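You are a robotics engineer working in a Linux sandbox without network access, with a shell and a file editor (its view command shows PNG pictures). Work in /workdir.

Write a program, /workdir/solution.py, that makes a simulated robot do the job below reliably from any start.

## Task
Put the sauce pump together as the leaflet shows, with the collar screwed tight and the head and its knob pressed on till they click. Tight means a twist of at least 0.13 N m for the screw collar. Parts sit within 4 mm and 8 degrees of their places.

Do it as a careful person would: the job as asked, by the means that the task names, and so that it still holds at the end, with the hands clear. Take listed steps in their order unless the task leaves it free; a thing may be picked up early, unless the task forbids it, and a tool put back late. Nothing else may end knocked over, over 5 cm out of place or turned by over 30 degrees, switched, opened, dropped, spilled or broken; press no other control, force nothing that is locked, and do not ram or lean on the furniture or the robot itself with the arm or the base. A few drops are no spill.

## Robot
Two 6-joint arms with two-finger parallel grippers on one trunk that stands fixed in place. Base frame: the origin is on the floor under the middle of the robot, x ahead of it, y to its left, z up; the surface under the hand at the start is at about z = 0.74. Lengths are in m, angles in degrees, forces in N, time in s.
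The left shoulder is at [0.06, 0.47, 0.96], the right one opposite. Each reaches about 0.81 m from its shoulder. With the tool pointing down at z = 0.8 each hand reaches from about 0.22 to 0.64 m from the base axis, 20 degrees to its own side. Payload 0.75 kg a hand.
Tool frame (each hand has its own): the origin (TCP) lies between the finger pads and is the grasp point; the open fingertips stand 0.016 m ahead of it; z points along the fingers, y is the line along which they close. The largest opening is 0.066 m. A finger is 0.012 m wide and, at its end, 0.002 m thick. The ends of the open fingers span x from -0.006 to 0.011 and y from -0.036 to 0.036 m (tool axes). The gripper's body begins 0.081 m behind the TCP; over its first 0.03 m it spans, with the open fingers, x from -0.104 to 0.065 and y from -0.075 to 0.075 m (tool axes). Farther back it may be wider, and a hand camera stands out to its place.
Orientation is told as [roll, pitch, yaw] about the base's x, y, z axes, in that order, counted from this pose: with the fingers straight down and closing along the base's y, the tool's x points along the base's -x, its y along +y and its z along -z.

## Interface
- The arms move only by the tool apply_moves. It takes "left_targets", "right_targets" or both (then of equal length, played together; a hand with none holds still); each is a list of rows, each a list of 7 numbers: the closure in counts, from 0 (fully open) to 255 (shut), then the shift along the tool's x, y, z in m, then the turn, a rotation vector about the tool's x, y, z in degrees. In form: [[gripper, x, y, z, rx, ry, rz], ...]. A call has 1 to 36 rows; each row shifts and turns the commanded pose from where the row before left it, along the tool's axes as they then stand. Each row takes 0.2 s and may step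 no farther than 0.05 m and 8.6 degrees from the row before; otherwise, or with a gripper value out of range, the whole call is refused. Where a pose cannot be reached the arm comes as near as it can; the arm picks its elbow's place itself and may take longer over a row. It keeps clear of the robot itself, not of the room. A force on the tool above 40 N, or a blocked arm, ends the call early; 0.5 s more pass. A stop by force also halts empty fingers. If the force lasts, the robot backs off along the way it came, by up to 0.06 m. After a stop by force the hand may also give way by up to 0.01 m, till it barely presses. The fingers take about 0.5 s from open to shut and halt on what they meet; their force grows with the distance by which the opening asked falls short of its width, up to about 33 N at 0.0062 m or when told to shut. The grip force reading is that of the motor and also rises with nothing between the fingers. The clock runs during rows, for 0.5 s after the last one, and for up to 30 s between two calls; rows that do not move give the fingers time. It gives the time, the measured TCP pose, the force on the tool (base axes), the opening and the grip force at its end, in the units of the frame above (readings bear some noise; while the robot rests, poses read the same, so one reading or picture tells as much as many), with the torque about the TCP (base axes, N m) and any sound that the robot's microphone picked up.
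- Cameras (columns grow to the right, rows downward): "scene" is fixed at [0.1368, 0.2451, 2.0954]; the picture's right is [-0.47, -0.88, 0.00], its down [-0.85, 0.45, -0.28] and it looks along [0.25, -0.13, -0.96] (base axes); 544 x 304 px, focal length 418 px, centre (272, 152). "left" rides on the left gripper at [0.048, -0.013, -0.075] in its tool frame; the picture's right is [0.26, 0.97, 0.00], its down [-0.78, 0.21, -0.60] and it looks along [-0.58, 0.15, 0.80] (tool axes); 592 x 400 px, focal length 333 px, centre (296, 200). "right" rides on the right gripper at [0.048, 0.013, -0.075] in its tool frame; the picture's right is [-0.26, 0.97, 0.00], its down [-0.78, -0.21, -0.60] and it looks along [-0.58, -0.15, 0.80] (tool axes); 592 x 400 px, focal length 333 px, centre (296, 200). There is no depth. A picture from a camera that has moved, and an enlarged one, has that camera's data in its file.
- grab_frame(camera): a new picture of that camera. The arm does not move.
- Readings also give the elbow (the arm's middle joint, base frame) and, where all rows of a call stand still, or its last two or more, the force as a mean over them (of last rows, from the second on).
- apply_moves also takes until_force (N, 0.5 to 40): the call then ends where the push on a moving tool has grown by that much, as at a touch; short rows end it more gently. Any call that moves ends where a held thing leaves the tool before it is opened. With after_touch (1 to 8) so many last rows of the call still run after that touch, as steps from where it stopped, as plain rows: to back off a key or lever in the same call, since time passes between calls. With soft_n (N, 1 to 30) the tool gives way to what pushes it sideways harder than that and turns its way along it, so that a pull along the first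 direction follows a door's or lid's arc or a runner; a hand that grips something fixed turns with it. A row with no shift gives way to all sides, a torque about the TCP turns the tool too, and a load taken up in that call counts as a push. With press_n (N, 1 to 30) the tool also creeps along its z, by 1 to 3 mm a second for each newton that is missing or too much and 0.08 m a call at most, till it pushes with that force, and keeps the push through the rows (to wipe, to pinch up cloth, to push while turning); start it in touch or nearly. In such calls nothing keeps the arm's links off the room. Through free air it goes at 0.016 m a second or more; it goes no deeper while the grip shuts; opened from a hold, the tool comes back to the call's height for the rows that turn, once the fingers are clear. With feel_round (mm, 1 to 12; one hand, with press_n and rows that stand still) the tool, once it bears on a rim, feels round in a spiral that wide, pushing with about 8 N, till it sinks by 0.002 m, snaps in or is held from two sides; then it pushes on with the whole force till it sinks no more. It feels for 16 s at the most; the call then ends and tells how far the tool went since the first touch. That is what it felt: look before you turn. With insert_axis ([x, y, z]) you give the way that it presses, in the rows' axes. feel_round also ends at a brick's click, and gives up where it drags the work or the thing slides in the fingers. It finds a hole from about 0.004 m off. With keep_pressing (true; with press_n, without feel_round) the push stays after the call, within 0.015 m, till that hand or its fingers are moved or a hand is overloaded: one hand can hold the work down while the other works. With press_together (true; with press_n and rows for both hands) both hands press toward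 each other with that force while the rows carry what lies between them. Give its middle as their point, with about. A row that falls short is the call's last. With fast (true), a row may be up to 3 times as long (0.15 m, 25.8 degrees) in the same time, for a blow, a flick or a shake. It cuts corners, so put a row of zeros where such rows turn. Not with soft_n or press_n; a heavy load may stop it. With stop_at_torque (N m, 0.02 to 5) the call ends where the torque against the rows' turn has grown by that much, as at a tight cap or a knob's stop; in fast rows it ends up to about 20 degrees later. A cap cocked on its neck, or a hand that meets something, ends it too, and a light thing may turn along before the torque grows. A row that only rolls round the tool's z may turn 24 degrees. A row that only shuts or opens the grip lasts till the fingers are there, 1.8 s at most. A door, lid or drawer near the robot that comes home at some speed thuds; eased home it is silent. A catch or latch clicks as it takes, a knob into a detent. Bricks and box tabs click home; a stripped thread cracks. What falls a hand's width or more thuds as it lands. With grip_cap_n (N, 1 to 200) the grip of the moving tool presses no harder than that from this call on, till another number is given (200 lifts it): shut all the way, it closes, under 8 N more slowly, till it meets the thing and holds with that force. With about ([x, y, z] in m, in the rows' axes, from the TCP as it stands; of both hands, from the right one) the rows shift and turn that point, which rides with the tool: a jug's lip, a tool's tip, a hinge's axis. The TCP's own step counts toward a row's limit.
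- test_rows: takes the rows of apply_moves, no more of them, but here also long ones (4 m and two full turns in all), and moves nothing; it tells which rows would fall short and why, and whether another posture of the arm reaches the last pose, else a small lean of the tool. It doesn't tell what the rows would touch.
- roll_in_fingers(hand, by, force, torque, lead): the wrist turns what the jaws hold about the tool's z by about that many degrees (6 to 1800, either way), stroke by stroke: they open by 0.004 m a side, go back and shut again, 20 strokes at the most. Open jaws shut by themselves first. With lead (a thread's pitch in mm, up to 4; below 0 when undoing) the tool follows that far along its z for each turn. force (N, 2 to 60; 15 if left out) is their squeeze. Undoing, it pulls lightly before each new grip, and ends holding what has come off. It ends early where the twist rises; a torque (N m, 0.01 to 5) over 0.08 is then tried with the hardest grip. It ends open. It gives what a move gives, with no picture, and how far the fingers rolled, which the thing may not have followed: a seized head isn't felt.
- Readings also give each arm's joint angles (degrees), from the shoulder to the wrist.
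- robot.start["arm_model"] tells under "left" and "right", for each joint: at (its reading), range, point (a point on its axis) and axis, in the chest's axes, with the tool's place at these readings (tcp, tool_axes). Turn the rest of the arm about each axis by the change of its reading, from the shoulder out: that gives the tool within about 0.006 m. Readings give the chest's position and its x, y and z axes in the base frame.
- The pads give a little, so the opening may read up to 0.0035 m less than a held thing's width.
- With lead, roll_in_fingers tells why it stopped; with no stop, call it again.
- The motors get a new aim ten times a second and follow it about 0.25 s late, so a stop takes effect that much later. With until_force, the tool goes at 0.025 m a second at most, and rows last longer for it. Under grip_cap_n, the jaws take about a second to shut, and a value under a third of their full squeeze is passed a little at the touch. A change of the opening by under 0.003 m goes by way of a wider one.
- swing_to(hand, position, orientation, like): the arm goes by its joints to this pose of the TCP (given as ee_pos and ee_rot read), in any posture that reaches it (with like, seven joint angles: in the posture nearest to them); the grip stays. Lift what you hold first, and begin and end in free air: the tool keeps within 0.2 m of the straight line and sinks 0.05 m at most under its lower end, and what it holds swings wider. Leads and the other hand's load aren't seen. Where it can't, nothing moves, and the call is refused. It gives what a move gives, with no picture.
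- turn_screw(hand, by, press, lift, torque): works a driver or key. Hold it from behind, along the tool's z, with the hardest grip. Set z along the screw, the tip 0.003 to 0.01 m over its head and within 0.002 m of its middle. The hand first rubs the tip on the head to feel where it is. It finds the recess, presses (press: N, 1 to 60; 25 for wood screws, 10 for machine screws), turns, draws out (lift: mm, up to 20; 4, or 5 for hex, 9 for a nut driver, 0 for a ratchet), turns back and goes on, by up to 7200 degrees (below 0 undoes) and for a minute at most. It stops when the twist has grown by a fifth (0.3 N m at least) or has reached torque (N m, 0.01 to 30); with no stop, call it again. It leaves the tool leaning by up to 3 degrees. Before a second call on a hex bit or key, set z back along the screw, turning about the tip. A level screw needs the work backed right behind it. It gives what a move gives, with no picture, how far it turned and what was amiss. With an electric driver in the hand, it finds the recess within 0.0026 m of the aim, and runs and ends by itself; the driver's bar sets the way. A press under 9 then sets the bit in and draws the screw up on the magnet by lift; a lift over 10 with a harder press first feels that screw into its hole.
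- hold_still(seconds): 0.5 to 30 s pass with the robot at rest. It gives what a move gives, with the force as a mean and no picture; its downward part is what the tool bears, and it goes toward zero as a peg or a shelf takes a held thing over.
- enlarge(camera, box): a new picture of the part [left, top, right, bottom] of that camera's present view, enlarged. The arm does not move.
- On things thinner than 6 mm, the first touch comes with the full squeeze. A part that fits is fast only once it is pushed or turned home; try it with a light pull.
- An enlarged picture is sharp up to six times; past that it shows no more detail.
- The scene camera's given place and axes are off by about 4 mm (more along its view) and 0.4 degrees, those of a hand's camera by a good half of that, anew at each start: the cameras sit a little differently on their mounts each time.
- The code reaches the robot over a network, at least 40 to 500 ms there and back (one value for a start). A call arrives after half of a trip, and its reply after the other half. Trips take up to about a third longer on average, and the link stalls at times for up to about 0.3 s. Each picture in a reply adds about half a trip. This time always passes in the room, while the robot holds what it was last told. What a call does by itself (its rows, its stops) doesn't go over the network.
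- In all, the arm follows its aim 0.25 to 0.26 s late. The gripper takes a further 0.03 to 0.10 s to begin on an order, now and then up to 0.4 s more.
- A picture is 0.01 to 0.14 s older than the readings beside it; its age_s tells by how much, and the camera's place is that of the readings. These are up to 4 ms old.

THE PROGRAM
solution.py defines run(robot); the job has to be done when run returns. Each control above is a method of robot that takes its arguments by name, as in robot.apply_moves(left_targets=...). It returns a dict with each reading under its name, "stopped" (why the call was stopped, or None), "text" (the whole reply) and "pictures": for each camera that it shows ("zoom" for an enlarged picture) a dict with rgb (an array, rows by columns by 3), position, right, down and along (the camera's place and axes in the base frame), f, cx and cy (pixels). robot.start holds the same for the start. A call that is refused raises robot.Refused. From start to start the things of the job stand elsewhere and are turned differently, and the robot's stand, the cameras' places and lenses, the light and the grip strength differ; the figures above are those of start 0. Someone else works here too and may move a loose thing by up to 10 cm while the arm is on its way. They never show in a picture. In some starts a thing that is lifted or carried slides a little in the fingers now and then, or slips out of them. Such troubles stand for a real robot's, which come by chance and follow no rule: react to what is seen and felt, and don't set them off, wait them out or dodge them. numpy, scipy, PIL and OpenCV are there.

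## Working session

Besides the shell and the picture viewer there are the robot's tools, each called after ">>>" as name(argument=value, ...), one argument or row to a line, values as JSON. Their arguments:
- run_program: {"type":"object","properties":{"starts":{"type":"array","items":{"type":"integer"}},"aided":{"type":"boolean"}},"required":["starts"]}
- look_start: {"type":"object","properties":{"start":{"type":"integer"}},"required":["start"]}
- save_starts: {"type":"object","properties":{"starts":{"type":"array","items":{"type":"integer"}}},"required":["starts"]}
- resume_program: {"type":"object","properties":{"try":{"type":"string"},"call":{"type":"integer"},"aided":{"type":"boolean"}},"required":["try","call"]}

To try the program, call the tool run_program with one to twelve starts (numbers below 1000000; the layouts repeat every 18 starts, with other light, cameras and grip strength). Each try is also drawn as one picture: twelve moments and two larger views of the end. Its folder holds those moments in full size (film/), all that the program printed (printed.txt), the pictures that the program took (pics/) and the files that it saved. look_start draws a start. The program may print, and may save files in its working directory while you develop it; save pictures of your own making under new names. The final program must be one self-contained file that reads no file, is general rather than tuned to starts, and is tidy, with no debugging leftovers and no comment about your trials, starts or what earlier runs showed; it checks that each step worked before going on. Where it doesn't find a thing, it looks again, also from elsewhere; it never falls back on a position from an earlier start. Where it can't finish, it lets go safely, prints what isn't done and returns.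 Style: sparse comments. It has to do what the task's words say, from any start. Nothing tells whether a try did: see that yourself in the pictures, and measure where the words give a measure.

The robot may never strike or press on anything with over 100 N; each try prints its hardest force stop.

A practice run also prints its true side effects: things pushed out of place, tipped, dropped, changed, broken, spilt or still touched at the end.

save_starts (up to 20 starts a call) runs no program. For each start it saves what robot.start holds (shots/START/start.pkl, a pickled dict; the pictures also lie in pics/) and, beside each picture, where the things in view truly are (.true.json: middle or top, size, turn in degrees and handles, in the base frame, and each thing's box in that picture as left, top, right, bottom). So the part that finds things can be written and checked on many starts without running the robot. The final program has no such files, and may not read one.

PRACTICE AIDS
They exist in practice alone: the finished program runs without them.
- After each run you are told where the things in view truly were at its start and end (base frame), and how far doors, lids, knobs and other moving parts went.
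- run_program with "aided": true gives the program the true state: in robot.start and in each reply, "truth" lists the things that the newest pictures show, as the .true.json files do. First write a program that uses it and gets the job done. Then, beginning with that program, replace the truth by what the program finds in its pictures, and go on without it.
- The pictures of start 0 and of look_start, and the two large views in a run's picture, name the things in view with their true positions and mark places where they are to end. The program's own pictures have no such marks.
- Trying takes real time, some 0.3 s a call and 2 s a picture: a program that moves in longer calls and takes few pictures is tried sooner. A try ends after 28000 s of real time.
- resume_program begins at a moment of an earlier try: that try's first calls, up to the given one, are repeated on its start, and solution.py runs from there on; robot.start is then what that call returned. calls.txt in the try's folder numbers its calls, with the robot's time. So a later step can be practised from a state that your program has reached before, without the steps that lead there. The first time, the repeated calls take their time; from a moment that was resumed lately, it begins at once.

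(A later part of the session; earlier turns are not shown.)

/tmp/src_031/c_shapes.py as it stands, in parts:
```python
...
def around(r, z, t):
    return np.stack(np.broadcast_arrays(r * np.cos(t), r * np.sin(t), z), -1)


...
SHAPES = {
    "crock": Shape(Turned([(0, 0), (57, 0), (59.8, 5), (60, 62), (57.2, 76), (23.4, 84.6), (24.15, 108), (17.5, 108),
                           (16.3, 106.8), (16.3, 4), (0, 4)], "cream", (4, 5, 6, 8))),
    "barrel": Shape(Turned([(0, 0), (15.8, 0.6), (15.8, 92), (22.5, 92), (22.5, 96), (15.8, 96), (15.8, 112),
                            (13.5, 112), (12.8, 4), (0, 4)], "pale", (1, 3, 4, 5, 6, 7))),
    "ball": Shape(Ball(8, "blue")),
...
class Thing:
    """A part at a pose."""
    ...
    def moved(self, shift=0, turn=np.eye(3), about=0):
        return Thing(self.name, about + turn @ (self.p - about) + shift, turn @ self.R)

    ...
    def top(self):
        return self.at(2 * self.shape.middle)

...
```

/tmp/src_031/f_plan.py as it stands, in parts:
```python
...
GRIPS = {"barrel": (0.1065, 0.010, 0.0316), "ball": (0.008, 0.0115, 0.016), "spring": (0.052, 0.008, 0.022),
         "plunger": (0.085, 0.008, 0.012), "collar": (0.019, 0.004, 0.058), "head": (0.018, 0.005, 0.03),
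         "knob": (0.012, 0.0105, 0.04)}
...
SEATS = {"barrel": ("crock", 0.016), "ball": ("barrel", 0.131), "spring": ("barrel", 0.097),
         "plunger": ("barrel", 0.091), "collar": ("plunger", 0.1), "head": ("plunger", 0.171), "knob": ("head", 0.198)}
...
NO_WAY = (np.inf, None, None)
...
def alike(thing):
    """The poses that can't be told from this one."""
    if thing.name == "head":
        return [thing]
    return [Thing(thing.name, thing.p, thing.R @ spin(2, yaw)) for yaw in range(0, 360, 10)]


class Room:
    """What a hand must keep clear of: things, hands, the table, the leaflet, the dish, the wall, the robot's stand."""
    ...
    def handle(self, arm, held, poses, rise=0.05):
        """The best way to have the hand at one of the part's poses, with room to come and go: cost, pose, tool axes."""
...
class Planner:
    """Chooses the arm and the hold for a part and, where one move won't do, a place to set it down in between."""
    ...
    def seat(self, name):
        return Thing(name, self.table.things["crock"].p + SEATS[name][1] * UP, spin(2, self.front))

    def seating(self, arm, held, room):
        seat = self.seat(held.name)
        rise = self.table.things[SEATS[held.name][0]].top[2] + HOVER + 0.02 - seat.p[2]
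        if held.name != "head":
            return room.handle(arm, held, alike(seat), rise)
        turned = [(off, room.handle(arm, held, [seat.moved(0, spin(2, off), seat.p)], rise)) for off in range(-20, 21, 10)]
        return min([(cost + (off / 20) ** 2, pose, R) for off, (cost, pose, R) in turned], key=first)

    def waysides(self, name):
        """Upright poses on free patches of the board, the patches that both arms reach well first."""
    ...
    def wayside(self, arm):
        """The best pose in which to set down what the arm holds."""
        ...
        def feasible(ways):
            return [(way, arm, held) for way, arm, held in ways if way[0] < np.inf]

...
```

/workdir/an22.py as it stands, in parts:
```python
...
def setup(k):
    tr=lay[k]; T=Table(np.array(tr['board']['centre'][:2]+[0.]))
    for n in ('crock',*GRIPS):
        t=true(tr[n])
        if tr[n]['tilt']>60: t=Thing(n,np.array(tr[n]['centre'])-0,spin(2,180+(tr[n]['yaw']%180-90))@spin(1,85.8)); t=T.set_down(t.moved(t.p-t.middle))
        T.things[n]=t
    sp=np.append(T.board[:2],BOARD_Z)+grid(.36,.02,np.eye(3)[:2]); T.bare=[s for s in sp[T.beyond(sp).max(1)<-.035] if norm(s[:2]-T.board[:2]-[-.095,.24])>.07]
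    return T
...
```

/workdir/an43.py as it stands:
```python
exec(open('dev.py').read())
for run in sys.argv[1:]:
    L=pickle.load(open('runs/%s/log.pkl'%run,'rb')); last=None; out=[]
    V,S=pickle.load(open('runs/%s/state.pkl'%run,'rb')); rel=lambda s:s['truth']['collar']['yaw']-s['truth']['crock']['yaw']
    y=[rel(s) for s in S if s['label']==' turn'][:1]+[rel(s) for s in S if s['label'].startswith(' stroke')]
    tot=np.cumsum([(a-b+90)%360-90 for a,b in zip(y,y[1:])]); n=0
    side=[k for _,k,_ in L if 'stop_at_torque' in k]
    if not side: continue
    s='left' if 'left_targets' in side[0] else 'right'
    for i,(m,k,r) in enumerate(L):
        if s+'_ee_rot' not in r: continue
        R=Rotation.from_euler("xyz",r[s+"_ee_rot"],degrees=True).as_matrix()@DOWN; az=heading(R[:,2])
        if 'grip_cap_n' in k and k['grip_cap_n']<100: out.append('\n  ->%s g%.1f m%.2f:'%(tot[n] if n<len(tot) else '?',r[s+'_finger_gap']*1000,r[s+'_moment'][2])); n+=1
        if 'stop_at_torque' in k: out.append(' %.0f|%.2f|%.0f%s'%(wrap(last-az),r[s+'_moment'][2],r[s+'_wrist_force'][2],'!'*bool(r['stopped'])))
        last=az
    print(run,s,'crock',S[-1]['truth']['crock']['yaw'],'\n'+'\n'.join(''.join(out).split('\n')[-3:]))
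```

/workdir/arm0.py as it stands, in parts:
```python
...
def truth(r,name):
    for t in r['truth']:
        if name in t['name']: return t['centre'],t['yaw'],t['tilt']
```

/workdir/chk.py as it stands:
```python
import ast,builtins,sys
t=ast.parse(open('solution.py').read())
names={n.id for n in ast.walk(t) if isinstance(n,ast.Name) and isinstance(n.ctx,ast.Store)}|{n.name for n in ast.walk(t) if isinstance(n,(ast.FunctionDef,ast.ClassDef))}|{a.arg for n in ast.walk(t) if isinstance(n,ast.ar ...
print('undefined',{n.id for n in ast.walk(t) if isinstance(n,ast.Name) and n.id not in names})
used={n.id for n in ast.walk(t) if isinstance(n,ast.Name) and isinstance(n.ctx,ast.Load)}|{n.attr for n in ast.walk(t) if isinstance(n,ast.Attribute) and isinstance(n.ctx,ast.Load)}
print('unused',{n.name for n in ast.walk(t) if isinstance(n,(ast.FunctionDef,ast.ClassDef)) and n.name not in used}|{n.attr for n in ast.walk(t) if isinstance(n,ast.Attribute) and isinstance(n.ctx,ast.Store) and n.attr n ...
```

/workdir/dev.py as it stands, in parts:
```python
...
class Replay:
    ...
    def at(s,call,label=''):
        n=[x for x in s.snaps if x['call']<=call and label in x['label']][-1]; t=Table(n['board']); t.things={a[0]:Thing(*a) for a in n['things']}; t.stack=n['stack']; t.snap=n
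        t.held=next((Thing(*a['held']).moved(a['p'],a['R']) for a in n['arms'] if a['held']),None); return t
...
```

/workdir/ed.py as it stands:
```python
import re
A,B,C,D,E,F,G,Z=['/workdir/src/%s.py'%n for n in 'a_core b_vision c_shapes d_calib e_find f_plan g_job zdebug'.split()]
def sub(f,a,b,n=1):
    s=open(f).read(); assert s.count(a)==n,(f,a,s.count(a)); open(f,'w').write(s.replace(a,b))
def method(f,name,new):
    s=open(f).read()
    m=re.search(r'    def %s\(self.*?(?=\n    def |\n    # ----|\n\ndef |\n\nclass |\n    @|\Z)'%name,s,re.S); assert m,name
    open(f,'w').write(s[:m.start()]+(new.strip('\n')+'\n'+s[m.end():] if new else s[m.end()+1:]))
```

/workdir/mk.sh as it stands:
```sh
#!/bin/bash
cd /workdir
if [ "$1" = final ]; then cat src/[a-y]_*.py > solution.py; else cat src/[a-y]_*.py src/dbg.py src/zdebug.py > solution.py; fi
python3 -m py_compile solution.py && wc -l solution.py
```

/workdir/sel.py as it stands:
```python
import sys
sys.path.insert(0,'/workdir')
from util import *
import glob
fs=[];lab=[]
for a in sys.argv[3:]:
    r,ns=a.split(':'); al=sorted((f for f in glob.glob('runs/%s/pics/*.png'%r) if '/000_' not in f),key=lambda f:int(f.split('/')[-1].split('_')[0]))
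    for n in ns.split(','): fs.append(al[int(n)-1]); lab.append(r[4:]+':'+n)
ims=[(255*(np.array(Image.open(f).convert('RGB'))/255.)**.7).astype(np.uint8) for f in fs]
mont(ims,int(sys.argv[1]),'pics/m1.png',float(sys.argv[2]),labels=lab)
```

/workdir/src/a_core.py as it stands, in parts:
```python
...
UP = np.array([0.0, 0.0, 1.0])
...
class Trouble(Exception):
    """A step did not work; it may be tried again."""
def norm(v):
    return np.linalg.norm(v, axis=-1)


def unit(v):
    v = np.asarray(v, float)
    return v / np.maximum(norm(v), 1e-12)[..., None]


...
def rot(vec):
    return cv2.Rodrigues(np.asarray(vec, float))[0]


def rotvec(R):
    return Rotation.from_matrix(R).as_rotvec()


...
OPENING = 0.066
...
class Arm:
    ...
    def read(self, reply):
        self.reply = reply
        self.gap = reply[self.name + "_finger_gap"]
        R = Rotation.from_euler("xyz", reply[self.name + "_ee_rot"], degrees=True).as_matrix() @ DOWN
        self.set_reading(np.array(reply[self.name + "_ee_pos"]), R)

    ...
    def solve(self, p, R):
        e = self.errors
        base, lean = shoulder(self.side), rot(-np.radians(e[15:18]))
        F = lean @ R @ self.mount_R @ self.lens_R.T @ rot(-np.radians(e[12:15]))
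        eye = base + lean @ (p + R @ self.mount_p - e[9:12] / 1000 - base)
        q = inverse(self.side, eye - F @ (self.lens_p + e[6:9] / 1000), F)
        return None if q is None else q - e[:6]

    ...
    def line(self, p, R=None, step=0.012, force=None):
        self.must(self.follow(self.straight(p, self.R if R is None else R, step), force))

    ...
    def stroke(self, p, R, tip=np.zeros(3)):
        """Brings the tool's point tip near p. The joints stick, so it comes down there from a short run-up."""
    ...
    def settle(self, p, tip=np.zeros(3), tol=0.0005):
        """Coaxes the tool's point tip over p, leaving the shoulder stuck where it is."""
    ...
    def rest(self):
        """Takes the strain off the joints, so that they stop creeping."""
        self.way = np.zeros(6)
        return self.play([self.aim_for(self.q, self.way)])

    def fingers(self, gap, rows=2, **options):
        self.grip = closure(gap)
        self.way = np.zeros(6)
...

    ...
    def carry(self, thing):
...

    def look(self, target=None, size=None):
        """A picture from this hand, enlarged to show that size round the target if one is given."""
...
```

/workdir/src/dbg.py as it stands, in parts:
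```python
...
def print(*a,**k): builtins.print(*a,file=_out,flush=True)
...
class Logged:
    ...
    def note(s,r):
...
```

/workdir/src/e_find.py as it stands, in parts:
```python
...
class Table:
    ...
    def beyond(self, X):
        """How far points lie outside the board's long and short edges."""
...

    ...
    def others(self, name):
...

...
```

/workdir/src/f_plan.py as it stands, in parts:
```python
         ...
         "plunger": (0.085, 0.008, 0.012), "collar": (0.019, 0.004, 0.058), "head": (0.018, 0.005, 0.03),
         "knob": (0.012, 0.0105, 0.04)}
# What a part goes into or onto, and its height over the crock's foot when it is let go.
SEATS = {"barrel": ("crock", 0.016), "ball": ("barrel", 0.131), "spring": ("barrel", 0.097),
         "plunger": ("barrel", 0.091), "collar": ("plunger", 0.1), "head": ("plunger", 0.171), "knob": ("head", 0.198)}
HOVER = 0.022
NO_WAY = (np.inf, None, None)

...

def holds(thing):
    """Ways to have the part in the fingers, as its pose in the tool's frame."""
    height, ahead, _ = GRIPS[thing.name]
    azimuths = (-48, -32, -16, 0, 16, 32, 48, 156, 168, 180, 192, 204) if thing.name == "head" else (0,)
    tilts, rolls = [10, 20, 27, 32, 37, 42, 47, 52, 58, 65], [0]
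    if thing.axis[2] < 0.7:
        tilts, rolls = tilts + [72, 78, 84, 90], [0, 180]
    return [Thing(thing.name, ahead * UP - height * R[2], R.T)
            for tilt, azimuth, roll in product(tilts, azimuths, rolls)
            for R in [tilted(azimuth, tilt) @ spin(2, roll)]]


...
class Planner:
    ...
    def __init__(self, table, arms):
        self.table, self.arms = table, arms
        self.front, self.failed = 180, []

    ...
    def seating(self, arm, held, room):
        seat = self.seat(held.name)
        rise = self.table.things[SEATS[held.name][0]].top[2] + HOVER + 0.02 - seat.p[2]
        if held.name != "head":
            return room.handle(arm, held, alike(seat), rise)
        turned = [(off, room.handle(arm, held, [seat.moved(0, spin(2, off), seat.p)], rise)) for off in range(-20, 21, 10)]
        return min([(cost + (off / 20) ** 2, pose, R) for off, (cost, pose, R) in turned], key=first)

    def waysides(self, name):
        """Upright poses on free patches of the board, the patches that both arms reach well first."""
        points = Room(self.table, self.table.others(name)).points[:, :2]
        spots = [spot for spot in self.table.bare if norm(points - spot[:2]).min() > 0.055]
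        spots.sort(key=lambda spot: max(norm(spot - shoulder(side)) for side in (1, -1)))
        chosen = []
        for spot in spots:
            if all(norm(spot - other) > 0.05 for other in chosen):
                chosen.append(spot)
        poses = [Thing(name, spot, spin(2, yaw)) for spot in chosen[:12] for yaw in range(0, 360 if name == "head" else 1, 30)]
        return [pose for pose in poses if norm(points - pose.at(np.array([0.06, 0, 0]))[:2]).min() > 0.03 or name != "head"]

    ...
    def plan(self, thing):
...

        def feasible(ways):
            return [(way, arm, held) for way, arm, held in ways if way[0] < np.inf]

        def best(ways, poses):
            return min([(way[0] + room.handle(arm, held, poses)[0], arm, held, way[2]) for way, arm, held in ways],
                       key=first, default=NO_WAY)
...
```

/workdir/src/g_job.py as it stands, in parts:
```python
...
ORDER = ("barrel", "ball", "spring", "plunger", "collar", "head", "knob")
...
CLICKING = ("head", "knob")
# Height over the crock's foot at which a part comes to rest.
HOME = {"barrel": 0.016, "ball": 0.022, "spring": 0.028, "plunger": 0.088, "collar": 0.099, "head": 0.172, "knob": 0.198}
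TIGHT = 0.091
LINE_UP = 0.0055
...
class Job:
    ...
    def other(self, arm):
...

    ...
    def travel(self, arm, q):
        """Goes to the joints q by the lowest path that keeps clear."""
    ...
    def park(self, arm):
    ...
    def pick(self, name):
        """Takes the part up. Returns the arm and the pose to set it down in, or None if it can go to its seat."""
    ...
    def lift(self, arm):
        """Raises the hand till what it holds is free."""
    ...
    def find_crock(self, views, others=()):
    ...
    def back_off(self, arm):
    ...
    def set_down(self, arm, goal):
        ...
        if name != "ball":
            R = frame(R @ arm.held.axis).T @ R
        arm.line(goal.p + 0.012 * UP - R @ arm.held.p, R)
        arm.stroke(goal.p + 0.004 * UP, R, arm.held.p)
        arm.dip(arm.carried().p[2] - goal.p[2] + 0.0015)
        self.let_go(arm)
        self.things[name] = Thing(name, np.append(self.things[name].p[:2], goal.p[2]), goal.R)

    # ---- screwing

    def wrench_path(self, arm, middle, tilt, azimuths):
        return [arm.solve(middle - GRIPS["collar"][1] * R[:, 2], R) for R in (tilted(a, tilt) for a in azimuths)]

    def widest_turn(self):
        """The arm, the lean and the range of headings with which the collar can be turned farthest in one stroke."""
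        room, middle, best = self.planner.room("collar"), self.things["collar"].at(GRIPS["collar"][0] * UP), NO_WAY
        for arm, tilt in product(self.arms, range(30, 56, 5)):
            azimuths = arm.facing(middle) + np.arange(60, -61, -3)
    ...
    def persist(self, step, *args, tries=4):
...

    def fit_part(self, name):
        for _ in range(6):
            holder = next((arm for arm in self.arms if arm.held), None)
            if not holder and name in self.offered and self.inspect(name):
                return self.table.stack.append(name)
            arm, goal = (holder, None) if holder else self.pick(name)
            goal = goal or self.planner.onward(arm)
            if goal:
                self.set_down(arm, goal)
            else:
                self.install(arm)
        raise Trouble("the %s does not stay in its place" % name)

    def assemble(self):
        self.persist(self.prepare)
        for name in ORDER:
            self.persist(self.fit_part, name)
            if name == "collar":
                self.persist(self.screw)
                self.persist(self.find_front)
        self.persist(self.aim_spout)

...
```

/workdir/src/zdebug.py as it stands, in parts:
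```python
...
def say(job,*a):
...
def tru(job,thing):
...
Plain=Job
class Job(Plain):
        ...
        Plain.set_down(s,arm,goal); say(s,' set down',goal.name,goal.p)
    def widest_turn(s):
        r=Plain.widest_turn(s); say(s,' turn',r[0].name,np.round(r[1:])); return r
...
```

```bash
cd /workdir && cat > e3.py <<'EOF'
from ed import *
sub(G,'''# Height over the crock's foot at which a part comes to rest.
HOME = {"barrel": 0.016, "ball": 0.022, "spring": 0.028, "plunger": 0.088, "collar": 0.099, "head": 0.172, "knob": 0.198}
''','')
sub(F,'''         "knob": (0.012, 0.0105, 0.04)}
''','''         "knob": (0.012, 0.0105, 0.04), "crock": (0.1, 0.006, 0.048)}
''')
sub(F,'''HOVER = 0.022
''','''# Height over the crock's foot at which it comes to rest.
HOME = {"crock": 0, "barrel": 0.016, "ball": 0.022, "spring": 0.028, "plunger": 0.088, "collar": 0.099, "head": 0.172,
        "knob": 0.198}
HOVER = 0.022
''')
sub(F,'''        seat = self.seat(held.name)
        rise = self.table.things[SEATS[held.name][0]].top[2] + HOVER + 0.02 - seat.p[2]
''','''        seat, (base, height) = self.seat(held.name), SEATS[held.name]
        rise = HOME[base] + SHAPES[base].height + HOVER + 0.02 - height
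''')
sub(F,"self.front, self.failed = 180, []","self.front, self.failed, self.reserved = 180, [], []")
sub(F,"points = Room(self.table, self.table.others(name)).points[:, :2]","points = Room(self.table, self.table.others(name) + self.reserved).points[:, :2]")
method(F,'plan','''
    def picks(self, thing):
        """The ways to grip a thing where it is."""
        room = self.room(thing.name)
        return feasible((room.handle(arm, held, alike(thing)), arm, held) for arm in self.arms for held in holds(thing))

    def plan(self, thing):
        """Returns the arm, the hold, the tool's axes for the grip, and the pose to set it down in (None: its seat)."""
        room = self.room(thing.name)

        def best(ways, poses):
            return min([(way[0] + room.handle(arm, held, poses)[0], arm, held, way[2]) for way, arm, held in ways],
                       key=first, default=NO_WAY)

        picks = [((cost + 3 * sum(name == thing.name and by is arm and norm(rotvec(R @ S.T)) < 0.2
                                  for name, by, S in self.failed), pose, R), arm, held)
                 for (cost, pose, R), arm, held in self.picks(thing)]
        cost, *choice = min([(way[0] + self.seating(arm, held, room)[0], arm, held, way[2], None)
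                             for way, arm, held in picks], key=first, default=NO_WAY)
        if cost > 6 and picks:
            upright = Thing(thing.name, thing.p)
            ends = feasible((self.seating(arm, held, room), arm, held) for arm in self.arms for held in holds(upright))
            for onward, pose in sorted([(best(ends, alike(pose))[0], pose) for pose in self.waysides(thing.name)], key=first):
                if onward + 2 >= cost < np.inf:
                    break
                there, *way = best(picks, alike(pose))
                if min(onward, 30) + there + 2 < cost:
                    cost, choice = min(onward, 30) + there + 2, [*way, pose]
        if cost == np.inf:
            raise Trouble("no way to grip the %s" % thing.name)
        self.cost = cost
        return choice

    def lugging(self, goal):
        """The best way to carry the crock to the goal without turning it: cost, arm, tool axes."""
        room = self.room("crock")
        return min([(cost + room.handle(arm, held, [pose.moved(goal - pose.p)])[0], arm, R)
                    for (cost, pose, R), arm, held in self.picks(self.table.things["crock"])], key=first, default=NO_WAY)

    def berth(self, thing):
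        """Where to stand the crock to get at a part behind it, or None if that is not needed or of no help."""
        def effort():
            return min([way[0] for way, _, _ in self.picks(thing)], default=np.inf)

        crock, best = self.table.things["crock"], (effort() - 3, None)
        if best[0] > 6:
            points = Room(self.table, self.table.others("crock")).points[:, :2]
            for far, way in product((0.05, 0.075, 0.1), np.radians(range(0, 360, 45))):
                path = np.linspace(crock.p, crock.p + around(far, 0, way), 4)[1:]
                if self.table.beyond(path).max() < -0.062 and norm(points[:, None] - path[:, :2]).min() > 0.07:
                    self.table.note(crock.moved(path[-1] - crock.p))
                    best = min(best, (effort() + 20 * far, path[-1]), key=first)
            self.table.note(crock)
        return best[1]
''')
sub(F,'''def holds(thing):''','''def feasible(ways):
    return [(way, arm, held) for way, arm, held in ways if way[0] < np.inf]


def holds(thing):''')
sub(G,'''    # ---- screwing
''','''    def move_crock(self, goal):
        """Lifts the crock a little by its neck and stands it at the goal."""
        cost, arm, R = self.planner.lugging(goal)
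        if cost == np.inf:
            raise Trouble("the crock can't be moved")
        self.park(self.other(arm))
        arm.grip, reach = 0, GRIPS["crock"][0] * UP - GRIPS["crock"][1] * R[:, 2]
        self.travel(arm, arm.solve(self.things["crock"].p + reach - 0.05 * R[:, 2] + 0.02 * UP, R))
        self.find_crock([arm.look()])
        crock = self.things["crock"]
        self.close_on(arm, "crock", crock.p + reach, R)
        start, R = arm.p, arm.R
        arm.line(start + 0.008 * UP, R, 0.003, force=8 * UP)
        arm.line(start + 0.008 * UP + goal - crock.p, R, 0.006, force=8 * UP)
        arm.line(start + goal - crock.p, R, 0.003)
        self.table.note(crock.moved(arm.p - start))
        arm.fingers(OPENING, 3)
        self.back_off(arm)
        self.find_crock([arm.look()])
        if norm(self.things["crock"].p - goal) > 0.015:
            raise Trouble("the crock did not come along")

    # ---- screwing
''')
method(G,'grasp','''
    def close_on(self, arm, name, p, R):
        arm.line(p + 0.012 * UP, R)
        arm.stroke(p, R)
        arm.settle(p, tol=0.001)
        arm.fingers(0, 4, grip_cap_n=200)
        if not -0.0038 < arm.gap - GRIPS[name][2] < 0.002:
            raise Trouble("the fingers closed to %.0f mm on the %s" % (1000 * arm.gap, name))

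    def grasp(self, arm, thing, p, R):
        self.close_on(arm, thing.name, p, R)
        arm.carry(self.things.pop(thing.name))
        point, axis = arm.held.at(GRIPS[thing.name][0] * UP), arm.held.axis
        arm.held = arm.held.moved([0, -point[1], 0], rot(np.cross(axis, unit(axis * [1, 0, 1]))), point)
        self.lift(arm)
''')
sub(G,'''    def fit_part(self, name):
        for _ in range(6):
            holder = next((arm for arm in self.arms if arm.held), None)
''','''    def holder(self):
        return next((arm for arm in self.arms if arm.held), None)

    def fetch(self, name):
        arm, goal = (self.holder(), None) if self.holder() else self.pick(name)
        self.set_down(arm, goal or self.planner.wayside(arm))

    def uncover(self, name):
        """Fetches a part that is out of reach behind the crock, which is set aside for that and put back."""
        berth = self.planner.berth(self.things[name]) if name in self.things else None
        if berth is not None:
            self.planner.reserved = [self.things["crock"]]
            self.persist(self.move_crock, berth)
            self.persist(self.fetch, name)
            self.persist(self.move_crock, self.planner.reserved.pop().p)

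    def fit_part(self, name):
        for _ in range(6):
            holder = self.holder()
''')
sub(G,'''        self.persist(self.prepare)
        for name in ORDER:
''','''        self.persist(self.prepare)
        for name in ORDER:
            self.uncover(name)
        for name in ORDER:
''')
sub(Z,"    def widest_turn(s):",'''    def move_crock(s,goal):
        try: Plain.move_crock(s,goal)
        finally: say(s,' moved crock',goal,s.things['crock'].p,tru(s,s.things['crock']),s.robot.truth.get('crock',{}).get('yaw'))
    def widest_turn(s):''')
EOF
python3 e3.py && ./mk.sh && python3 chk.py; cat > an47.py <<'EOF'
exec(open('an22.py').read().split("if __name__")[0])
import time
for k in range(18):
    T=setup(k); P=Planner(T,arms); s='%2d '%k; t0=time.time()
    for n in ORDER:
        e=min([w[0] for w,_,_ in P.picks(T.things[n])],default=np.inf)
        b=P.berth(T.things[n])
        s+=' %s %.1f'%(n[:3],e)+('' if b is None else str(np.round(b-T.things['crock'].p,3))+str(P.lugging(b)[0]))
    print(s,'%.1fs'%(time.time()-t0),flush=True)
EOF
python3 an47.py
```

```text
2085 solution.py
undefined {'tries'}
unused {'__getattr__', '_'}
 0  bar 0.1 bal 0.1 spr 0.0 plu 0.0 col 0.2 hea 0.1 kno 0.1 7.2s
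 1  bar 0.0 bal 0.6 spr 0.0 plu 0.0 col 0.0 hea 0.1 kno 0.9 6.9s
 2  bar 0.4 bal 0.9 spr 0.0 plu 0.0 col 0.0 hea 0.0 kno 0.0 7.7s
 3  bar 0.0 bal 0.0 spr 0.0 plu 0.0 col 0.0 hea 8.2 kno 0.1 5.1s
 4  bar 0.0 bal 0.6 spr 0.3 plu 0.0 col 0.0 hea 0.0 kno 0.0 11.4s
 5  bar 0.0 bal 0.5 spr 0.0 plu 0.0 col 0.0 hea 0.5 kno 0.0 9.0s
 6  bar 0.0 bal 0.0 spr 0.0 plu 0.0 col 0.0 hea 0.7 kno 0.1 8.0s
 7  bar 0.0 bal 0.0 spr 3.9 plu 0.0 col 0.0 hea 0.2 kno 0.4 7.5s
 8  bar 0.0 bal 1.0 spr 0.0 plu 0.0 col 0.0 hea 0.1 kno 5.5 7.0s
 9  bar 1.0 bal 0.0 spr 0.1 plu 0.0 col 2.7 hea 2.2 kno 0.5 7.8s
10  bar 0.1 bal 0.0 spr 0.0 plu 0.0 col 0.0 hea 0.0 kno 0.1 8.9s
11  bar 0.0 bal 1.4 spr 0.1 plu 0.0 col 0.0 hea 0.1 kno 0.1 8.9s
12  bar 0.0 bal 0.8 spr 0.0 plu 0.0 col 0.4 hea 0.1 kno inf[-0.053  0.053  0.   ]0.0007466120638356785 18.3s
13  bar 0.0 bal 0.0 spr 0.0 plu 0.0 col 0.6 hea 0.2 kno 0.3 10.9s
14  bar 0.0 bal 0.0 spr 0.6 plu 0.0 col 0.3 hea 0.0 kno 0.1 10.9s
15  bar 0.0 bal 0.7 spr 0.0 plu 0.0 col 0.0 hea 0.6 kno 0.3 11.0s
16  bar 0.0 bal 0.0 spr 0.0 plu 0.0 col 0.0 hea 0.0 kno 0.0 9.7s
17  bar 0.2 bal 0.3 spr 0.0 plu 0.0 col 0.0 hea 0.0 kno 0.0 8.3s
```

>>> run_program(
  starts=[30,35],
  aided=true,
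)

```text
start 30: the program ran to its end; ended at 1231 s after 497 calls; force stops 0; side effects: none; picture: runs/035_start30/film.png
truly, at the start (base frame, m): pump barrel middle [0.343, 0.118, 0.796], turned -9.0 degrees; valve ball middle [0.347, 0.246, 0.748], turned -23.0 degrees; pump spring middle [0.345, -0.011, 0.77], turned -125.0 degrees; pump plunger middle [0.535, 0.35, 0.8], turned -90.0 degrees; screw collar middle [0.564, -0.062, 0.771], turned -96.0 degrees; pump head middle [0.442, -0.246, 0.768], turned -17.0 degrees; push knob middle [0.611, 0.084, 0.76], turned 149.0 degrees; sauce crock middle [0.505, 0.11, 0.804], turned -90.0 degrees; brown drumette middle [0.47, -0.338, 0.758], turned -176.0 degrees; green prep board middle [0.535, 0.11, 0.749], turned -90.0 degrees; yellow drumette middle [0.47, -0.399, 0.759], turned -2.0 degrees; oblong dish middle [0.47, -0.4, 0.746], turned 180.0 degrees
truly, at the end (base frame, m): pump plunger middle [0.502, 0.105, 0.888], turned -111.0 degrees; screw collar middle [0.502, 0.105, 0.864], turned 19.0 degrees; pump head middle [0.469, 0.108, 0.94], turned -95.0 degrees; push knob middle [0.502, 0.105, 0.958], turned 118.0 degrees; yellow drumette middle [0.47, -0.399, 0.759], turned -2.0 degrees; red drumette middle [0.47, -0.462, 0.758], turned 176.0 degrees; oblong dish middle [0.47, -0.4, 0.746], turned 180.0 degrees; brown drumette middle [0.47, -0.338, 0.758], turned -176.0 degrees; dip tub middle [0.51, -0.6, 0.756], turned -90.0 degrees

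start 35: the program ran to its end; ended at 1388 s after 552 calls; force stops 0; side effects: none; picture: runs/035_start35/film.png
truly, at the start (base frame, m): pump barrel middle [0.626, -0.047, 0.806], turned 0.0 degrees; valve ball middle [0.482, -0.074, 0.758], turned 25.0 degrees; pump spring middle [0.473, 0.229, 0.78], turned -115.0 degrees; pump plunger middle [0.535, 0.25, 0.8], turned -90.0 degrees; screw collar middle [0.343, 0.081, 0.761], turned 29.0 degrees; pump head middle [0.468, -0.2, 0.768], turned 103.0 degrees; push knob middle [0.546, -0.288, 0.76], turned -104.0 degrees; sauce crock middle [0.505, 0.01, 0.804], turned -90.0 degrees; green prep board middle [0.535, 0.01, 0.749], turned -90.0 degrees; brown drumette middle [0.47, -0.438, 0.758], turned -176.0 degrees
truly, at the end (base frame, m): pump plunger middle [0.499, 0.01, 0.888], turned -156.0 degrees; screw collar middle [0.499, 0.01, 0.862], turned -47.0 degrees; pump head middle [0.466, 0.01, 0.94], turned -90.0 degrees; push knob middle [0.5, 0.009, 0.958], turned -129.0 degrees; yellow drumette middle [0.47, -0.499, 0.759], turned -2.0 degrees; brown drumette middle [0.47, -0.438, 0.758], turned -176.0 degrees; oblong dish middle [0.47, -0.5, 0.746], turned 180.0 degrees; red drumette middle [0.47, -0.562, 0.758], turned 176.0 degrees; dip tub middle [0.51, -0.7, 0.756], turned -90.0 degrees
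```

```bash
cd /workdir && for r in 035_start30 035_start35; do echo == $r; grep "trouble\|not done\|False\|None\|set down\|REFUSED\|lowered collar\| spout\| front\|LACK\|moved crock\|Error\|END" runs/$r/dbg.txt | cut -c1-170; grep " stroke " runs/$r/dbg.txt | tail -5 | cut -c1-250; done; python3 an43.py 035_start30 035_start35 | cut -c1-300 | tail -14
```

```text
== 035_start30
[55 p25]  moved crock [0.4498 0.0597 0.7496] [0.4525 0.0616 0.7496] err(-2.5 3.6 -0.4) tilt 0/0 -89.0
[78 p28]  set down knob [0.4131 0.1928 0.75  ]
[91 p30]  moved crock [0.5029 0.1127 0.7496] [0.5004 0.1086 0.7496] err(-2.6 3.6 -0.4) tilt 0/0 -93.0
[260 p69]  set down collar [ 0.4131 -0.0072  0.75  ]
[316 p86]  lowered collar (-0.5 0.4 -0.3) [-1.9, 1.5, 1.9]  sep 52
[390 p99]  front 176.13625000000002 [145. 207.] -93.0 19.0 err(-2.1 2.8 -0.7) tilt 0/0
[411 p102]  set down head [ 0.4131 -0.0072  0.75  ]
[496 p125]  spout 1.2 0.68 err(-1.1 3.8 -1.0) tilt 0/0 yaw 175/175
END calls 497 pics 125 real 2214 cpu 250
[351 p91]  stroke 0.69 high 5.1 gap 55.9 m  0.08 [0.503, 0.105] -93.0 43.0
[358 p92]  stroke 0.69 high 4.0 gap 56.0 m  0.13 [0.503, 0.105] -93.0 -48.0
[365 p93]  stroke 0.70 high 2.9 gap 56.0 m  0.08 [0.503, 0.105] -93.0 -136.0
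[372 p94]  stroke 0.67 high 2.1 gap 55.8 m  0.09 [0.502, 0.105] -93.0 132.0
[383 p98]  stroke 0.70 high 1.1 gap 55.6 m  0.14 [0.0 0.86] 0.13 [5.5 0.35] [0.502, 0.105] -93.0 112.0
== 035_start35
trouble: the right arm stopped: stopped in row 7 (right hand): the held thing left the tool; the commanded pose is now the measured one
[269 p83]  lowered collar (-0.3 -0.4 0.8) [-0.2, -0.1, 1.4]  sep 52
[384 p110]  front 177.0625 [146. 208.] -93.0 -47.0 err(-2.2 9.8 -0.3) tilt 0/0
[405 p113]  set down head [ 0.4126 -0.1209  0.75  ]
[414 p115]   LACK 8
[511 p142]  spout -13.5 0.58 err(-5.1 9.8 0.1) tilt 0/1 yaw -169/-170
[532 p144]  spout -3.3 0.61 err(-3.7 9.8 -0.2) tilt 0/1 yaw -180/-180
[551 p146]  spout -2.7 0.61 err(-4.0 9.1 -0.1) tilt 0/1 yaw 180/-180
END calls 552 pics 146 real 2456 cpu 277
[325 p91]  stroke 0.75 high 3.1 gap 57.3 m  0.12 [0.503, 0.01] -90.0 -65.0
[332 p92]  stroke 0.74 high 2.5 gap 57.0 m  0.13 [0.503, 0.01] -90.0 -141.0
[339 p93]  stroke 0.75 high 1.6 gap 56.0 m  0.09 [0.503, 0.01] -90.0 152.0
[362 p103]  stroke 0.77 high 0.8 gap 57.0 m  0.03 [1.5 0.77] 0.07 [2.0 0.67] 0.09 [1.5 0.58] 0.06 [1.5 0.60] 0.10 [1.5 0.61] 0.06 [1.5 0.63] 0.09 [1.5 0.64] 0.10 [1.5 0.63] [0.501, 0.01] -92.0 80.0
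[377 p109]  stroke 0.77 high -0.0 gap 55.4 m  0.05 [0.0 0.64] 0.04 [1.5 0.68] 0.08 [1.5 0.57] 0.19 [2.5 0.75] [0.499, 0.01] -93.0 45.0
035_start30 left crock -93.0 
  ->534.0 g56.1 m-0.07: 84|0.08|5
  ->626.0 g56.0 m-0.09: 84|0.09|3
  ->646.0 g55.9 m0.05: 10|0.14|4 10|0.13|2
035_start35 left crock -93.0 
  ->641.0 g57.2 m0.06: 76|0.09|5
  ->713.0 g57.0 m0.10: 10|0.03|0 10|0.07|1 9|0.09|2 10|0.06|3 9|0.10|5 9|0.06|4 9|0.09|5 9|0.10|6
  ->748.0 g55.3 m-0.01: 10|0.05|1 10|0.04|-0 10|0.08|3 9|0.19|4
```

View /workdir/runs/035_start30/film.png

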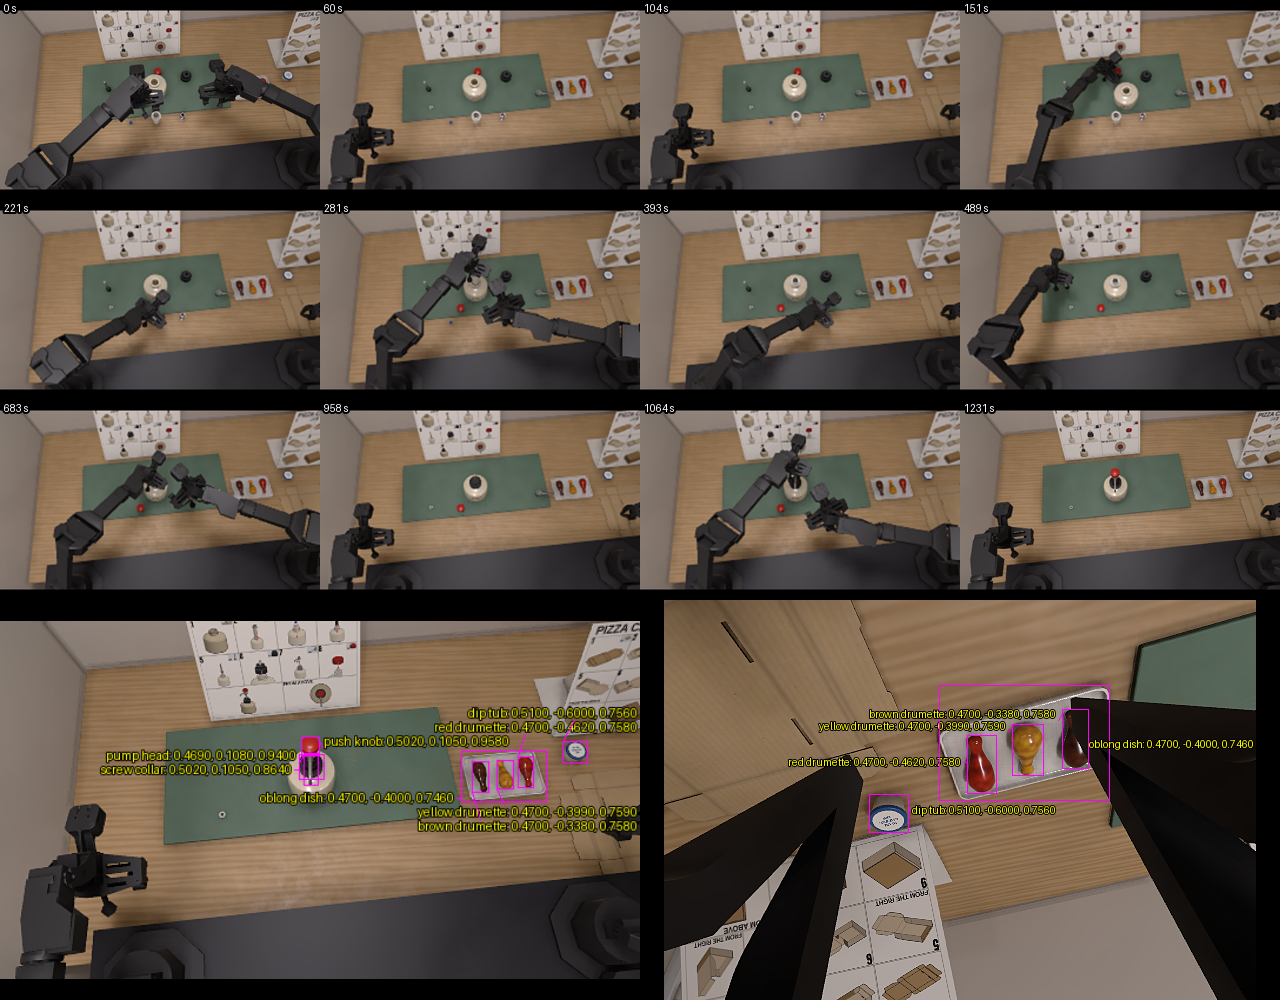

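```bash
cd /workdir && python3 sel.py 3 0.8 035_start30:96,97,98 && ls runs/035_start30/ && cat dev.py | head -50
```

```text
calls.txt
dbg.txt
film
film.png
log.pkl
pics
printed.txt
solution.py
state.pkl
import glob,json,pickle,time,sys,os
for f in sorted(glob.glob('/workdir/src/[a-y]_*.py')): exec(compile(open(f).read(),f,'exec'))
from PIL import Image
from util import mont
np.set_printoptions(precision=4,suppress=True,linewidth=170)
def mm(v): return '('+' '.join('%.1f'%x for x in np.ravel(v)*1000)+')'
def picture(a):
    r,n=a.split(':'); f=glob.glob('/workdir/runs/%s*/pics/%s*.png'%(r,n))[0]
    j=json.load(open(f[:-4]+'.json')); j['rgb']=np.array(Image.open(f).convert('RGB')); return j
def draw(view,things,pose=None,k=1,others=(),edges=False):
    im=(255*np.clip(view.rgb/255,0,1)**.7).astype(np.uint8)
    im=cv2.resize(im,None,fx=k,fy=k,interpolation=cv2.INTER_CUBIC)
    eye=(pose or (view.p,))[0]
    for t in things:
        X,T,_=t.edges(eye,max(4/k/view.scale(t.middle),.0005),[o for o in [*things,*others] if o is not t])
        X=X[view.sees(X)]
        for u in view.project(X,pose): 
            if abs(u).max()<5000: cv2.circle(im,tuple(((u+.5)*k*16-8).round().astype(int).tolist()),14,(255,255,0),-1,cv2.LINE_AA,4)
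    return im
class Data:
    def __init__(s,d):
        s.dir=d; s.views=pickle.load(open(d+'/views.pkl','rb'))
        fs=sorted(f for f in glob.glob(d+'/pics/*.png') if '/000_' not in f); assert len(fs)==len(s.views),(len(fs),len(s.views))
        for v,f in zip(s.views,fs): v['file']=f
        s.truth=s.views[0]['truth']
        for v in s.views[1:]:
            for k,t in v.get('truth',{}).items(): s.truth.setdefault(k,t)
        s.board=np.array(s.truth['board']['centre'][:2]+[0.])
        s.arms={}
        for n in ('left','right'):
            a=Arm.__new__(Arm)
            class Rb: start={n+'_finger_gap':.066,n+'_ee_rot':[0,0,0],n+'_ee_pos':[.35,0.2*(1 if n=='left' else -1),1.],'pictures':{n:s.pic(d+'/pics/000_%s.png'%n)}}
            s.arms[n]=Arm(Rb,n)
    def pic(s,f):
        j=json.load(open(f[:-4]+'.json')); j['rgb']=np.array(Image.open(f).convert('RGB')); return j
    def view(s,v):
        a=s.arms[v['arm']]; p=s.pic(v['file'])
        if a.gain is None: a.gain=colour_gain(p['rgb'])
        w=View(p,a.gain); w.q=v['q']; w.gap=v['gap']; w.p,w.R=a.camera(w.q); w.hands=[Hand(a.side,*a.pose(w.q),v['gap'],2)]; w.doubt=np.array([1,1,.8,.2,.2,.2]); w.truth=v['truth']
        return w
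    def of(s,arm,tag): return [s.view(v) for v in s.views if v.get('arm')==arm and v['tag']==tag]
    def scene(s):
        p=s.pic(s.views[0]['file']); g=colour_gain(p['rgb']); rgb=cv2.resize(p['rgb'],None,fx=4,fy=4)
        for v in s.views:
            if v['tag']=='tile':
                x,y=v['box']; t=s.pic(v['file']); rgb[4*y:4*y+304,4*x:4*x+544]=t['rgb']
        return View(dict(p,rgb=rgb,f=4*p['f'],cx=4*p['cx'],cy=4*p['cy']),g)
def true(t):
    n=t['name'].split()[-1]; h=SHAPES[n].height; R=spin(2,t['yaw']-(90 if n=='head' else 0)); c=np.array(t['centre'])
    return Thing(n,c-R@[.033*(n=='head'),0,t['size'][2]/2],R)
```

View /workdir/pics/m1.png

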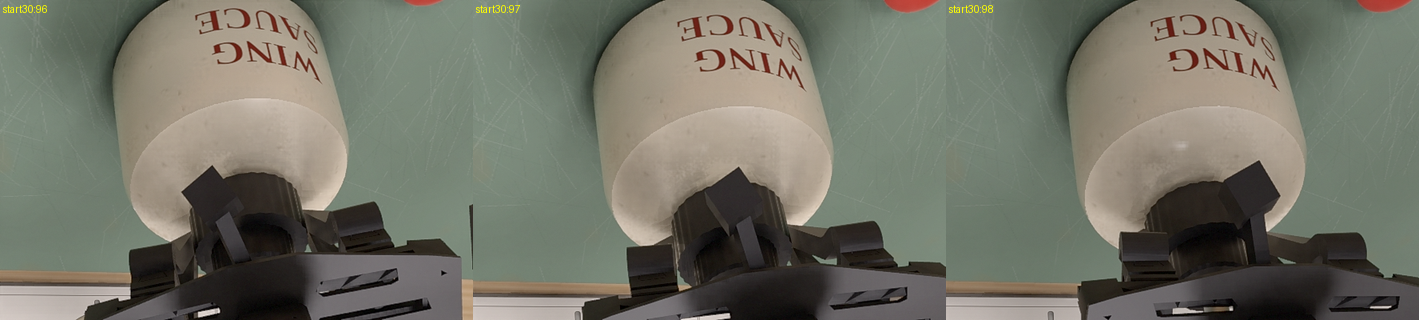

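```bash
cd /workdir && sed -n 50,120p dev.py; cat sel.py; sed -n 1,145p src/b_vision.py
```

```text
    return Thing(n,c-R@[.033*(n=='head'),0,t['size'][2]/2],R)
DIRS=sorted(glob.glob('/workdir/runs/02[56]_*'),key=lambda d:int(d.split('start')[-1]))
def crop(v,t,size,px=250,others=()):
    c=v.project(t.middle); h=size*v.scale(t.middle)/2; k=px/2/h
    w=View.__new__(View); w.__dict__=dict(v.__dict__); w.rgb=cv2.warpAffine(v.rgb,np.array([[k,0,px/2-k*c[0]],[0,k,px/2-k*c[1]]]),(px,px),flags=cv2.INTER_CUBIC); w.f=v.f*k; w.centre=px/2+k*(v.centre-c)
    return draw(w,[t,*others])
def both(n=7):
    a,b=[pickle.load(open('/tmp/ims%d.pkl'%k,'rb')) for k in (0,1)]; mont((a[0]+b[0])[:35],n,'pics/m1.png',labels=a[1]+b[1])

class Replay:
    """r=Replay('032_start0'); r.view(K) ; r.at(call) -> table with things"""
    def __init__(s,run):
        s.dir='/workdir/runs/'+run; s.views,s.snaps=pickle.load(open(s.dir+'/state.pkl','rb'))
        s.files=sorted((f for f in glob.glob(s.dir+'/pics/*.png') if '/000_' not in f),key=lambda f:int(f.split('/')[-1].split('_')[0]))
    def view(s,k):
        m=s.views[k]; f=s.files[k-1]; j=json.load(open(f[:-4]+'.json')); j['rgb']=np.array(Image.open(f).convert('RGB'))
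        v=View(j,m['gain']); v.p,v.R,v.doubt=m['p'],m['R'],m['doubt']; v.hands=[Hand(*h) for h in m['hands']]; return v
    def at(s,call,label=''):
        n=[x for x in s.snaps if x['call']<=call and label in x['label']][-1]; t=Table(n['board']); t.things={a[0]:Thing(*a) for a in n['things']}; t.stack=n['stack']; t.snap=n
        t.held=next((Thing(*a['held']).moved(a['p'],a['R']) for a in n['arms'] if a['held']),None); return t
def arm_of(snap,i):
    s=snap['arms'][i]; a=Arm.__new__(Arm); a.side=1-2*i; a.name=('left','right')[i]; a.errors=s['errors']; a.mount_p=s['mount_p']
    a.lens_R=Rotation.from_matrix(spin(2,-14.8*a.side)@np.array([[0,-0.802,-0.5973],[1,0,0],[0,-0.5973,0.802]])).as_matrix(); a.lens_p=np.array([0.045,-0.0127*a.side,-0.075])
    a.mount_R=s['R'].T@a.camera(s['q'])[1]; a.q,a.p,a.R,a.gap=s['q'],s['p'],s['R'],s['gap']; a.held=s['held'] and Thing(*s['held']); a.bias=np.zeros((2,6)); return a
def job_at(run,call,label=''):
    r=Replay(run); t=r.at(call,label); j=Job.__new__(Job); j.table=t; j.things=t.things; j.arms=[arm_of(t.snap,i) for i in (0,1)]; j.planner=Planner(t,j.arms); j.planner.front=t.snap['front']; j.r=r; return j
import sys
sys.path.insert(0,'/workdir')
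from util import *
import glob
fs=[];lab=[]
for a in sys.argv[3:]:
    r,ns=a.split(':'); al=sorted((f for f in glob.glob('runs/%s/pics/*.png'%r) if '/000_' not in f),key=lambda f:int(f.split('/')[-1].split('_')[0]))
    for n in ns.split(','): fs.append(al[int(n)-1]); lab.append(r[4:]+':'+n)
ims=[(255*(np.array(Image.open(f).convert('RGB'))/255.)**.7).astype(np.uint8) for f in fs]
mont(ims,int(sys.argv[1]),'pics/m1.png',float(sys.argv[2]),labels=lab)


# ---------------------------------------------------------------- pictures

BOARD_COLOUR = np.array([96.0, 120.0, 108.0])


def colour_gain(rgb):
    """Channel gains that give the board its plain colour, or None if too little of it shows."""
    px = cv2.GaussianBlur(rgb, (0, 0), 1.5)[::2, ::2].reshape(-1, 3).astype(float)
    tint = (2 * px[:, 1] - 1.5 * px[:, 0] - 0.5 * px[:, 2]) / (px.sum(1) + 30)
    top = np.percentile(tint, 97)
    return BOARD_COLOUR / np.median(px[tint > 0.8 * top], 0) if top > 0.08 else None


class View:
    """A picture with its camera's pose, how far that may be off, and the hands that may hide things."""

    def __init__(self, picture, gain):
        self.rgb = cv2.GaussianBlur((picture["rgb"] * gain).astype(np.float32), (0, 0), 0.8)
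        self.p = np.array(picture["position"], float)
        self.R = Rotation.from_matrix(np.array([picture[k] for k in ("right", "down", "along")]).T).as_matrix()
        self.f, self.centre = picture["f"], np.array([picture["cx"], picture["cy"]]) - 0.5
        self.doubt, self.hands, self.colours = np.zeros(6), [], {}

    def project(self, X, pose=None):
        p, R = pose or (self.p, self.R)
        D = (X - p) @ R
        return self.centre + self.f * D[..., :2] / np.maximum(D[..., 2:], 1e-4)

    def rays(self, u):
        """Directions of pixels in the camera's own axes."""
        return unit(np.concatenate([(u - self.centre) / self.f, np.ones(u.shape[:-1] + (1,))], -1))

    def on_plane(self, u, z):
        d = self.rays(u) @ self.R.T
        return self.p + d * ((z - self.p[2]) / d[..., 2:])

    def scale(self, X):
        """Pixels to the metre at X."""
        return self.f / max((X - self.p) @ self.R[:, 2], 0.02)

    def at(self, image, u):
        h, w = image.shape[:2]
        return image[np.clip(u[..., 1] + 0.5, 0, h - 1).astype(int), np.clip(u[..., 0] + 0.5, 0, w - 1).astype(int)]

    def sees(self, X, margin=0.0015):
        u = self.project(X)
        seen = (u > 3).all(1) & (u < np.array(self.rgb.shape[1::-1]) - 4).all(1) & ((X - self.p) @ self.R[:, 2] > 0.03)
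        for hand in self.hands:
            seen &= ~hand.hides(X, self.p, margin)
        return seen

    def likeness(self, colour):
        """For each pixel, how much it looks like that colour, from 0 to 1."""
        if colour not in self.colours:
            r, g, b = cv2.split(self.rgb)
            level = (r + g + b) / 3
            tint, cool = 100 * (g - r) / (level + 10), 100 * (b - g) / (level + 10)
            limits = {"red": lambda: [(-55 - tint) / 30],
                      "blue": lambda: [(cool - 35) / 20],
                      "black": lambda: [(46 + 9 * np.clip(cool + 2, 0, 10) - level) / 20, (30 - cool) / 10,
                                        (tint + 40) / 10],
                      "cream": lambda: [(tint + 9) / 4, (6 - tint) / 4, (-4 - cool) / 4, (level - 80) / 20],
                      "pale": lambda: [(tint + 8) / 5, (11 - tint) / 5, (cool + 8) / 5, (15 - cool) / 5,
                                       (level - 70) / 20]}[colour]()
            self.colours[colour] = np.clip(np.min(limits, 0) + 0.5, 0, 1)
        return self.colours[colour]

    def edges_near(self, X, T, reach, rough=0, pose=None):
        """Looks across each model edge for the picture's edge. Returns its pixel, normal and strength.

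        With rough (a length), the edge is the border of a pattern of that period."""
        u = self.project(X, pose)
        t = unit(self.project(X + T * 1e-4, pose) - u)
        n = np.stack([-t[:, 1], t[:, 0]], 1)
        across = np.arange(-reach - 1.5, reach + 1.6, 0.5)
        along = np.linspace(-0.5, 0.5, 13) * rough * self.scale(X.mean(0)) if rough else np.array([-1.5, 0, 1.5])
        grid = u[:, None, None] + n[:, None, None] * across[:, None, None] + t[:, None, None] * along[:, None]
        grid = grid.reshape(len(u), -1, 2).astype(np.float32)
        strip = cv2.remap(self.rgb, grid[..., 0], grid[..., 1], cv2.INTER_LINEAR, borderMode=cv2.BORDER_REPLICATE)
        strip = strip.reshape(len(u), len(across), len(along), 3)
        level = strip.mean((2, 3))[:, 1:-1]
        profile = np.concatenate([strip.mean(2), 2 * strip.std(2) * (rough > 0)], 2)
        slope = norm(profile[:, 2:] - profile[:, :-2])
        if not rough:
            sideways = norm(strip[:, 1:-1, 2] - strip[:, 1:-1, 0]) / 3
            slope = np.sqrt(np.maximum(slope ** 2 - 2 * sideways ** 2, 0))
        across = across[1:-1]
        strength = slope ** 2 / (slope ** 2 + (2.5 + 0.04 * level) ** 2)
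        peak = (slope[:, 1:-1] >= slope[:, :-2]) & (slope[:, 1:-1] > slope[:, 2:])
        merit = peak * (strength * slope ** 0.25)[:, 1:-1] * np.exp(-(across[1:-1] / reach) ** 2)
        i, j = np.arange(len(u)), merit.argmax(1) + 1
        a, b, c = slope[i, j - 1], slope[i, j], slope[i, j + 1]
        offset = across[j] + np.clip(0.25 * (a - c) / np.minimum(a - 2 * b + c, -1e-6), -0.5, 0.5)
        return u + n * offset[:, None], n, strength[i, j] * peak[i, j - 1]


def board_rim(view):
    """Pixels where the green board meets the wooden table."""
    r, g, b = cv2.split(cv2.GaussianBlur(view.rgb, (0, 0), 0.7))
    tint = (g - r) / (g + r + 10)
    green = (tint > 0.06) & (g > b) & (g > 30)
    wood = (tint < -0.03) & (tint > -0.27) & ((r - b) / (r + b + 10) > 0.12) & (r > 60)
    near = np.ones(r.shape, bool)
    for mask in (green, wood):
        mask = cv2.morphologyEx(mask.astype(np.uint8), cv2.MORPH_OPEN, np.ones((4, 4), np.uint8))
        near &= cv2.dilate(mask, np.ones((11, 11), np.uint8)) > 0
    d, found = g - r, []
    for axis in (0, 1):
        e = np.roll(d, -1, axis)
        y, x = np.nonzero(near & ((d > 0) != (e > 0)))
        w = d[y, x] / (d[y, x] - e[y, x])
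        found.append(np.stack([x + w * axis, y + w * (1 - axis)], 1))
    found = np.concatenate(found)
    found = found[view.sees(view.on_plane(found, BOARD_Z), 0.004)]
    return found[::len(found) // 150 + 1]


def rim_error(eye, rays, board):
    """Angles by which rays miss the outline of the board, which lies at (x, y, yaw)."""
    turn = spin(2, board[2])
    eye, rays, errors = (eye - [board[0], board[1], 0]) @ turn, rays @ turn, []
    for axis in (0, 1):
        for sign in (-1, 1):
            out = sign * eye[axis] - BOARD_HALF[axis]
            drop = eye[2] - (TABLE_Z if out > 0 else BOARD_Z)
            errors.append((sign * rays[:, axis] * drop - rays[:, 2] * out) / np.hypot(drop, out))
    return np.max(errors, 0)


def find_board(view):
    r, g, b = cv2.split(view.rgb)
    green = ((g - r > 0.07 * (g + r)) & (g > 1.05 * b) & (g > 55)).astype(np.uint8)
    y, x = np.nonzero(cv2.morphologyEx(green, cv2.MORPH_OPEN, np.ones((5, 5), np.uint8)))
    rim = board_rim(view)
    if len(x) < 1000 or len(rim) < 40:
        return None
    spots = view.on_plane(np.stack([x, y], 1).astype(float), BOARD_Z)[:, :2]
    board = np.append(np.percentile(spots, [2, 98], 0).mean(0), 0)
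    rays = view.rays(rim) @ view.R.T
    for scale in (8, 3, 1):
        result = least_squares(lambda b: view.f * rim_error(view.p, rays, b), board, loss="cauchy", f_scale=scale)
        board = result.x
    return board if np.median(abs(result.fun)) < 1.5 else None
```

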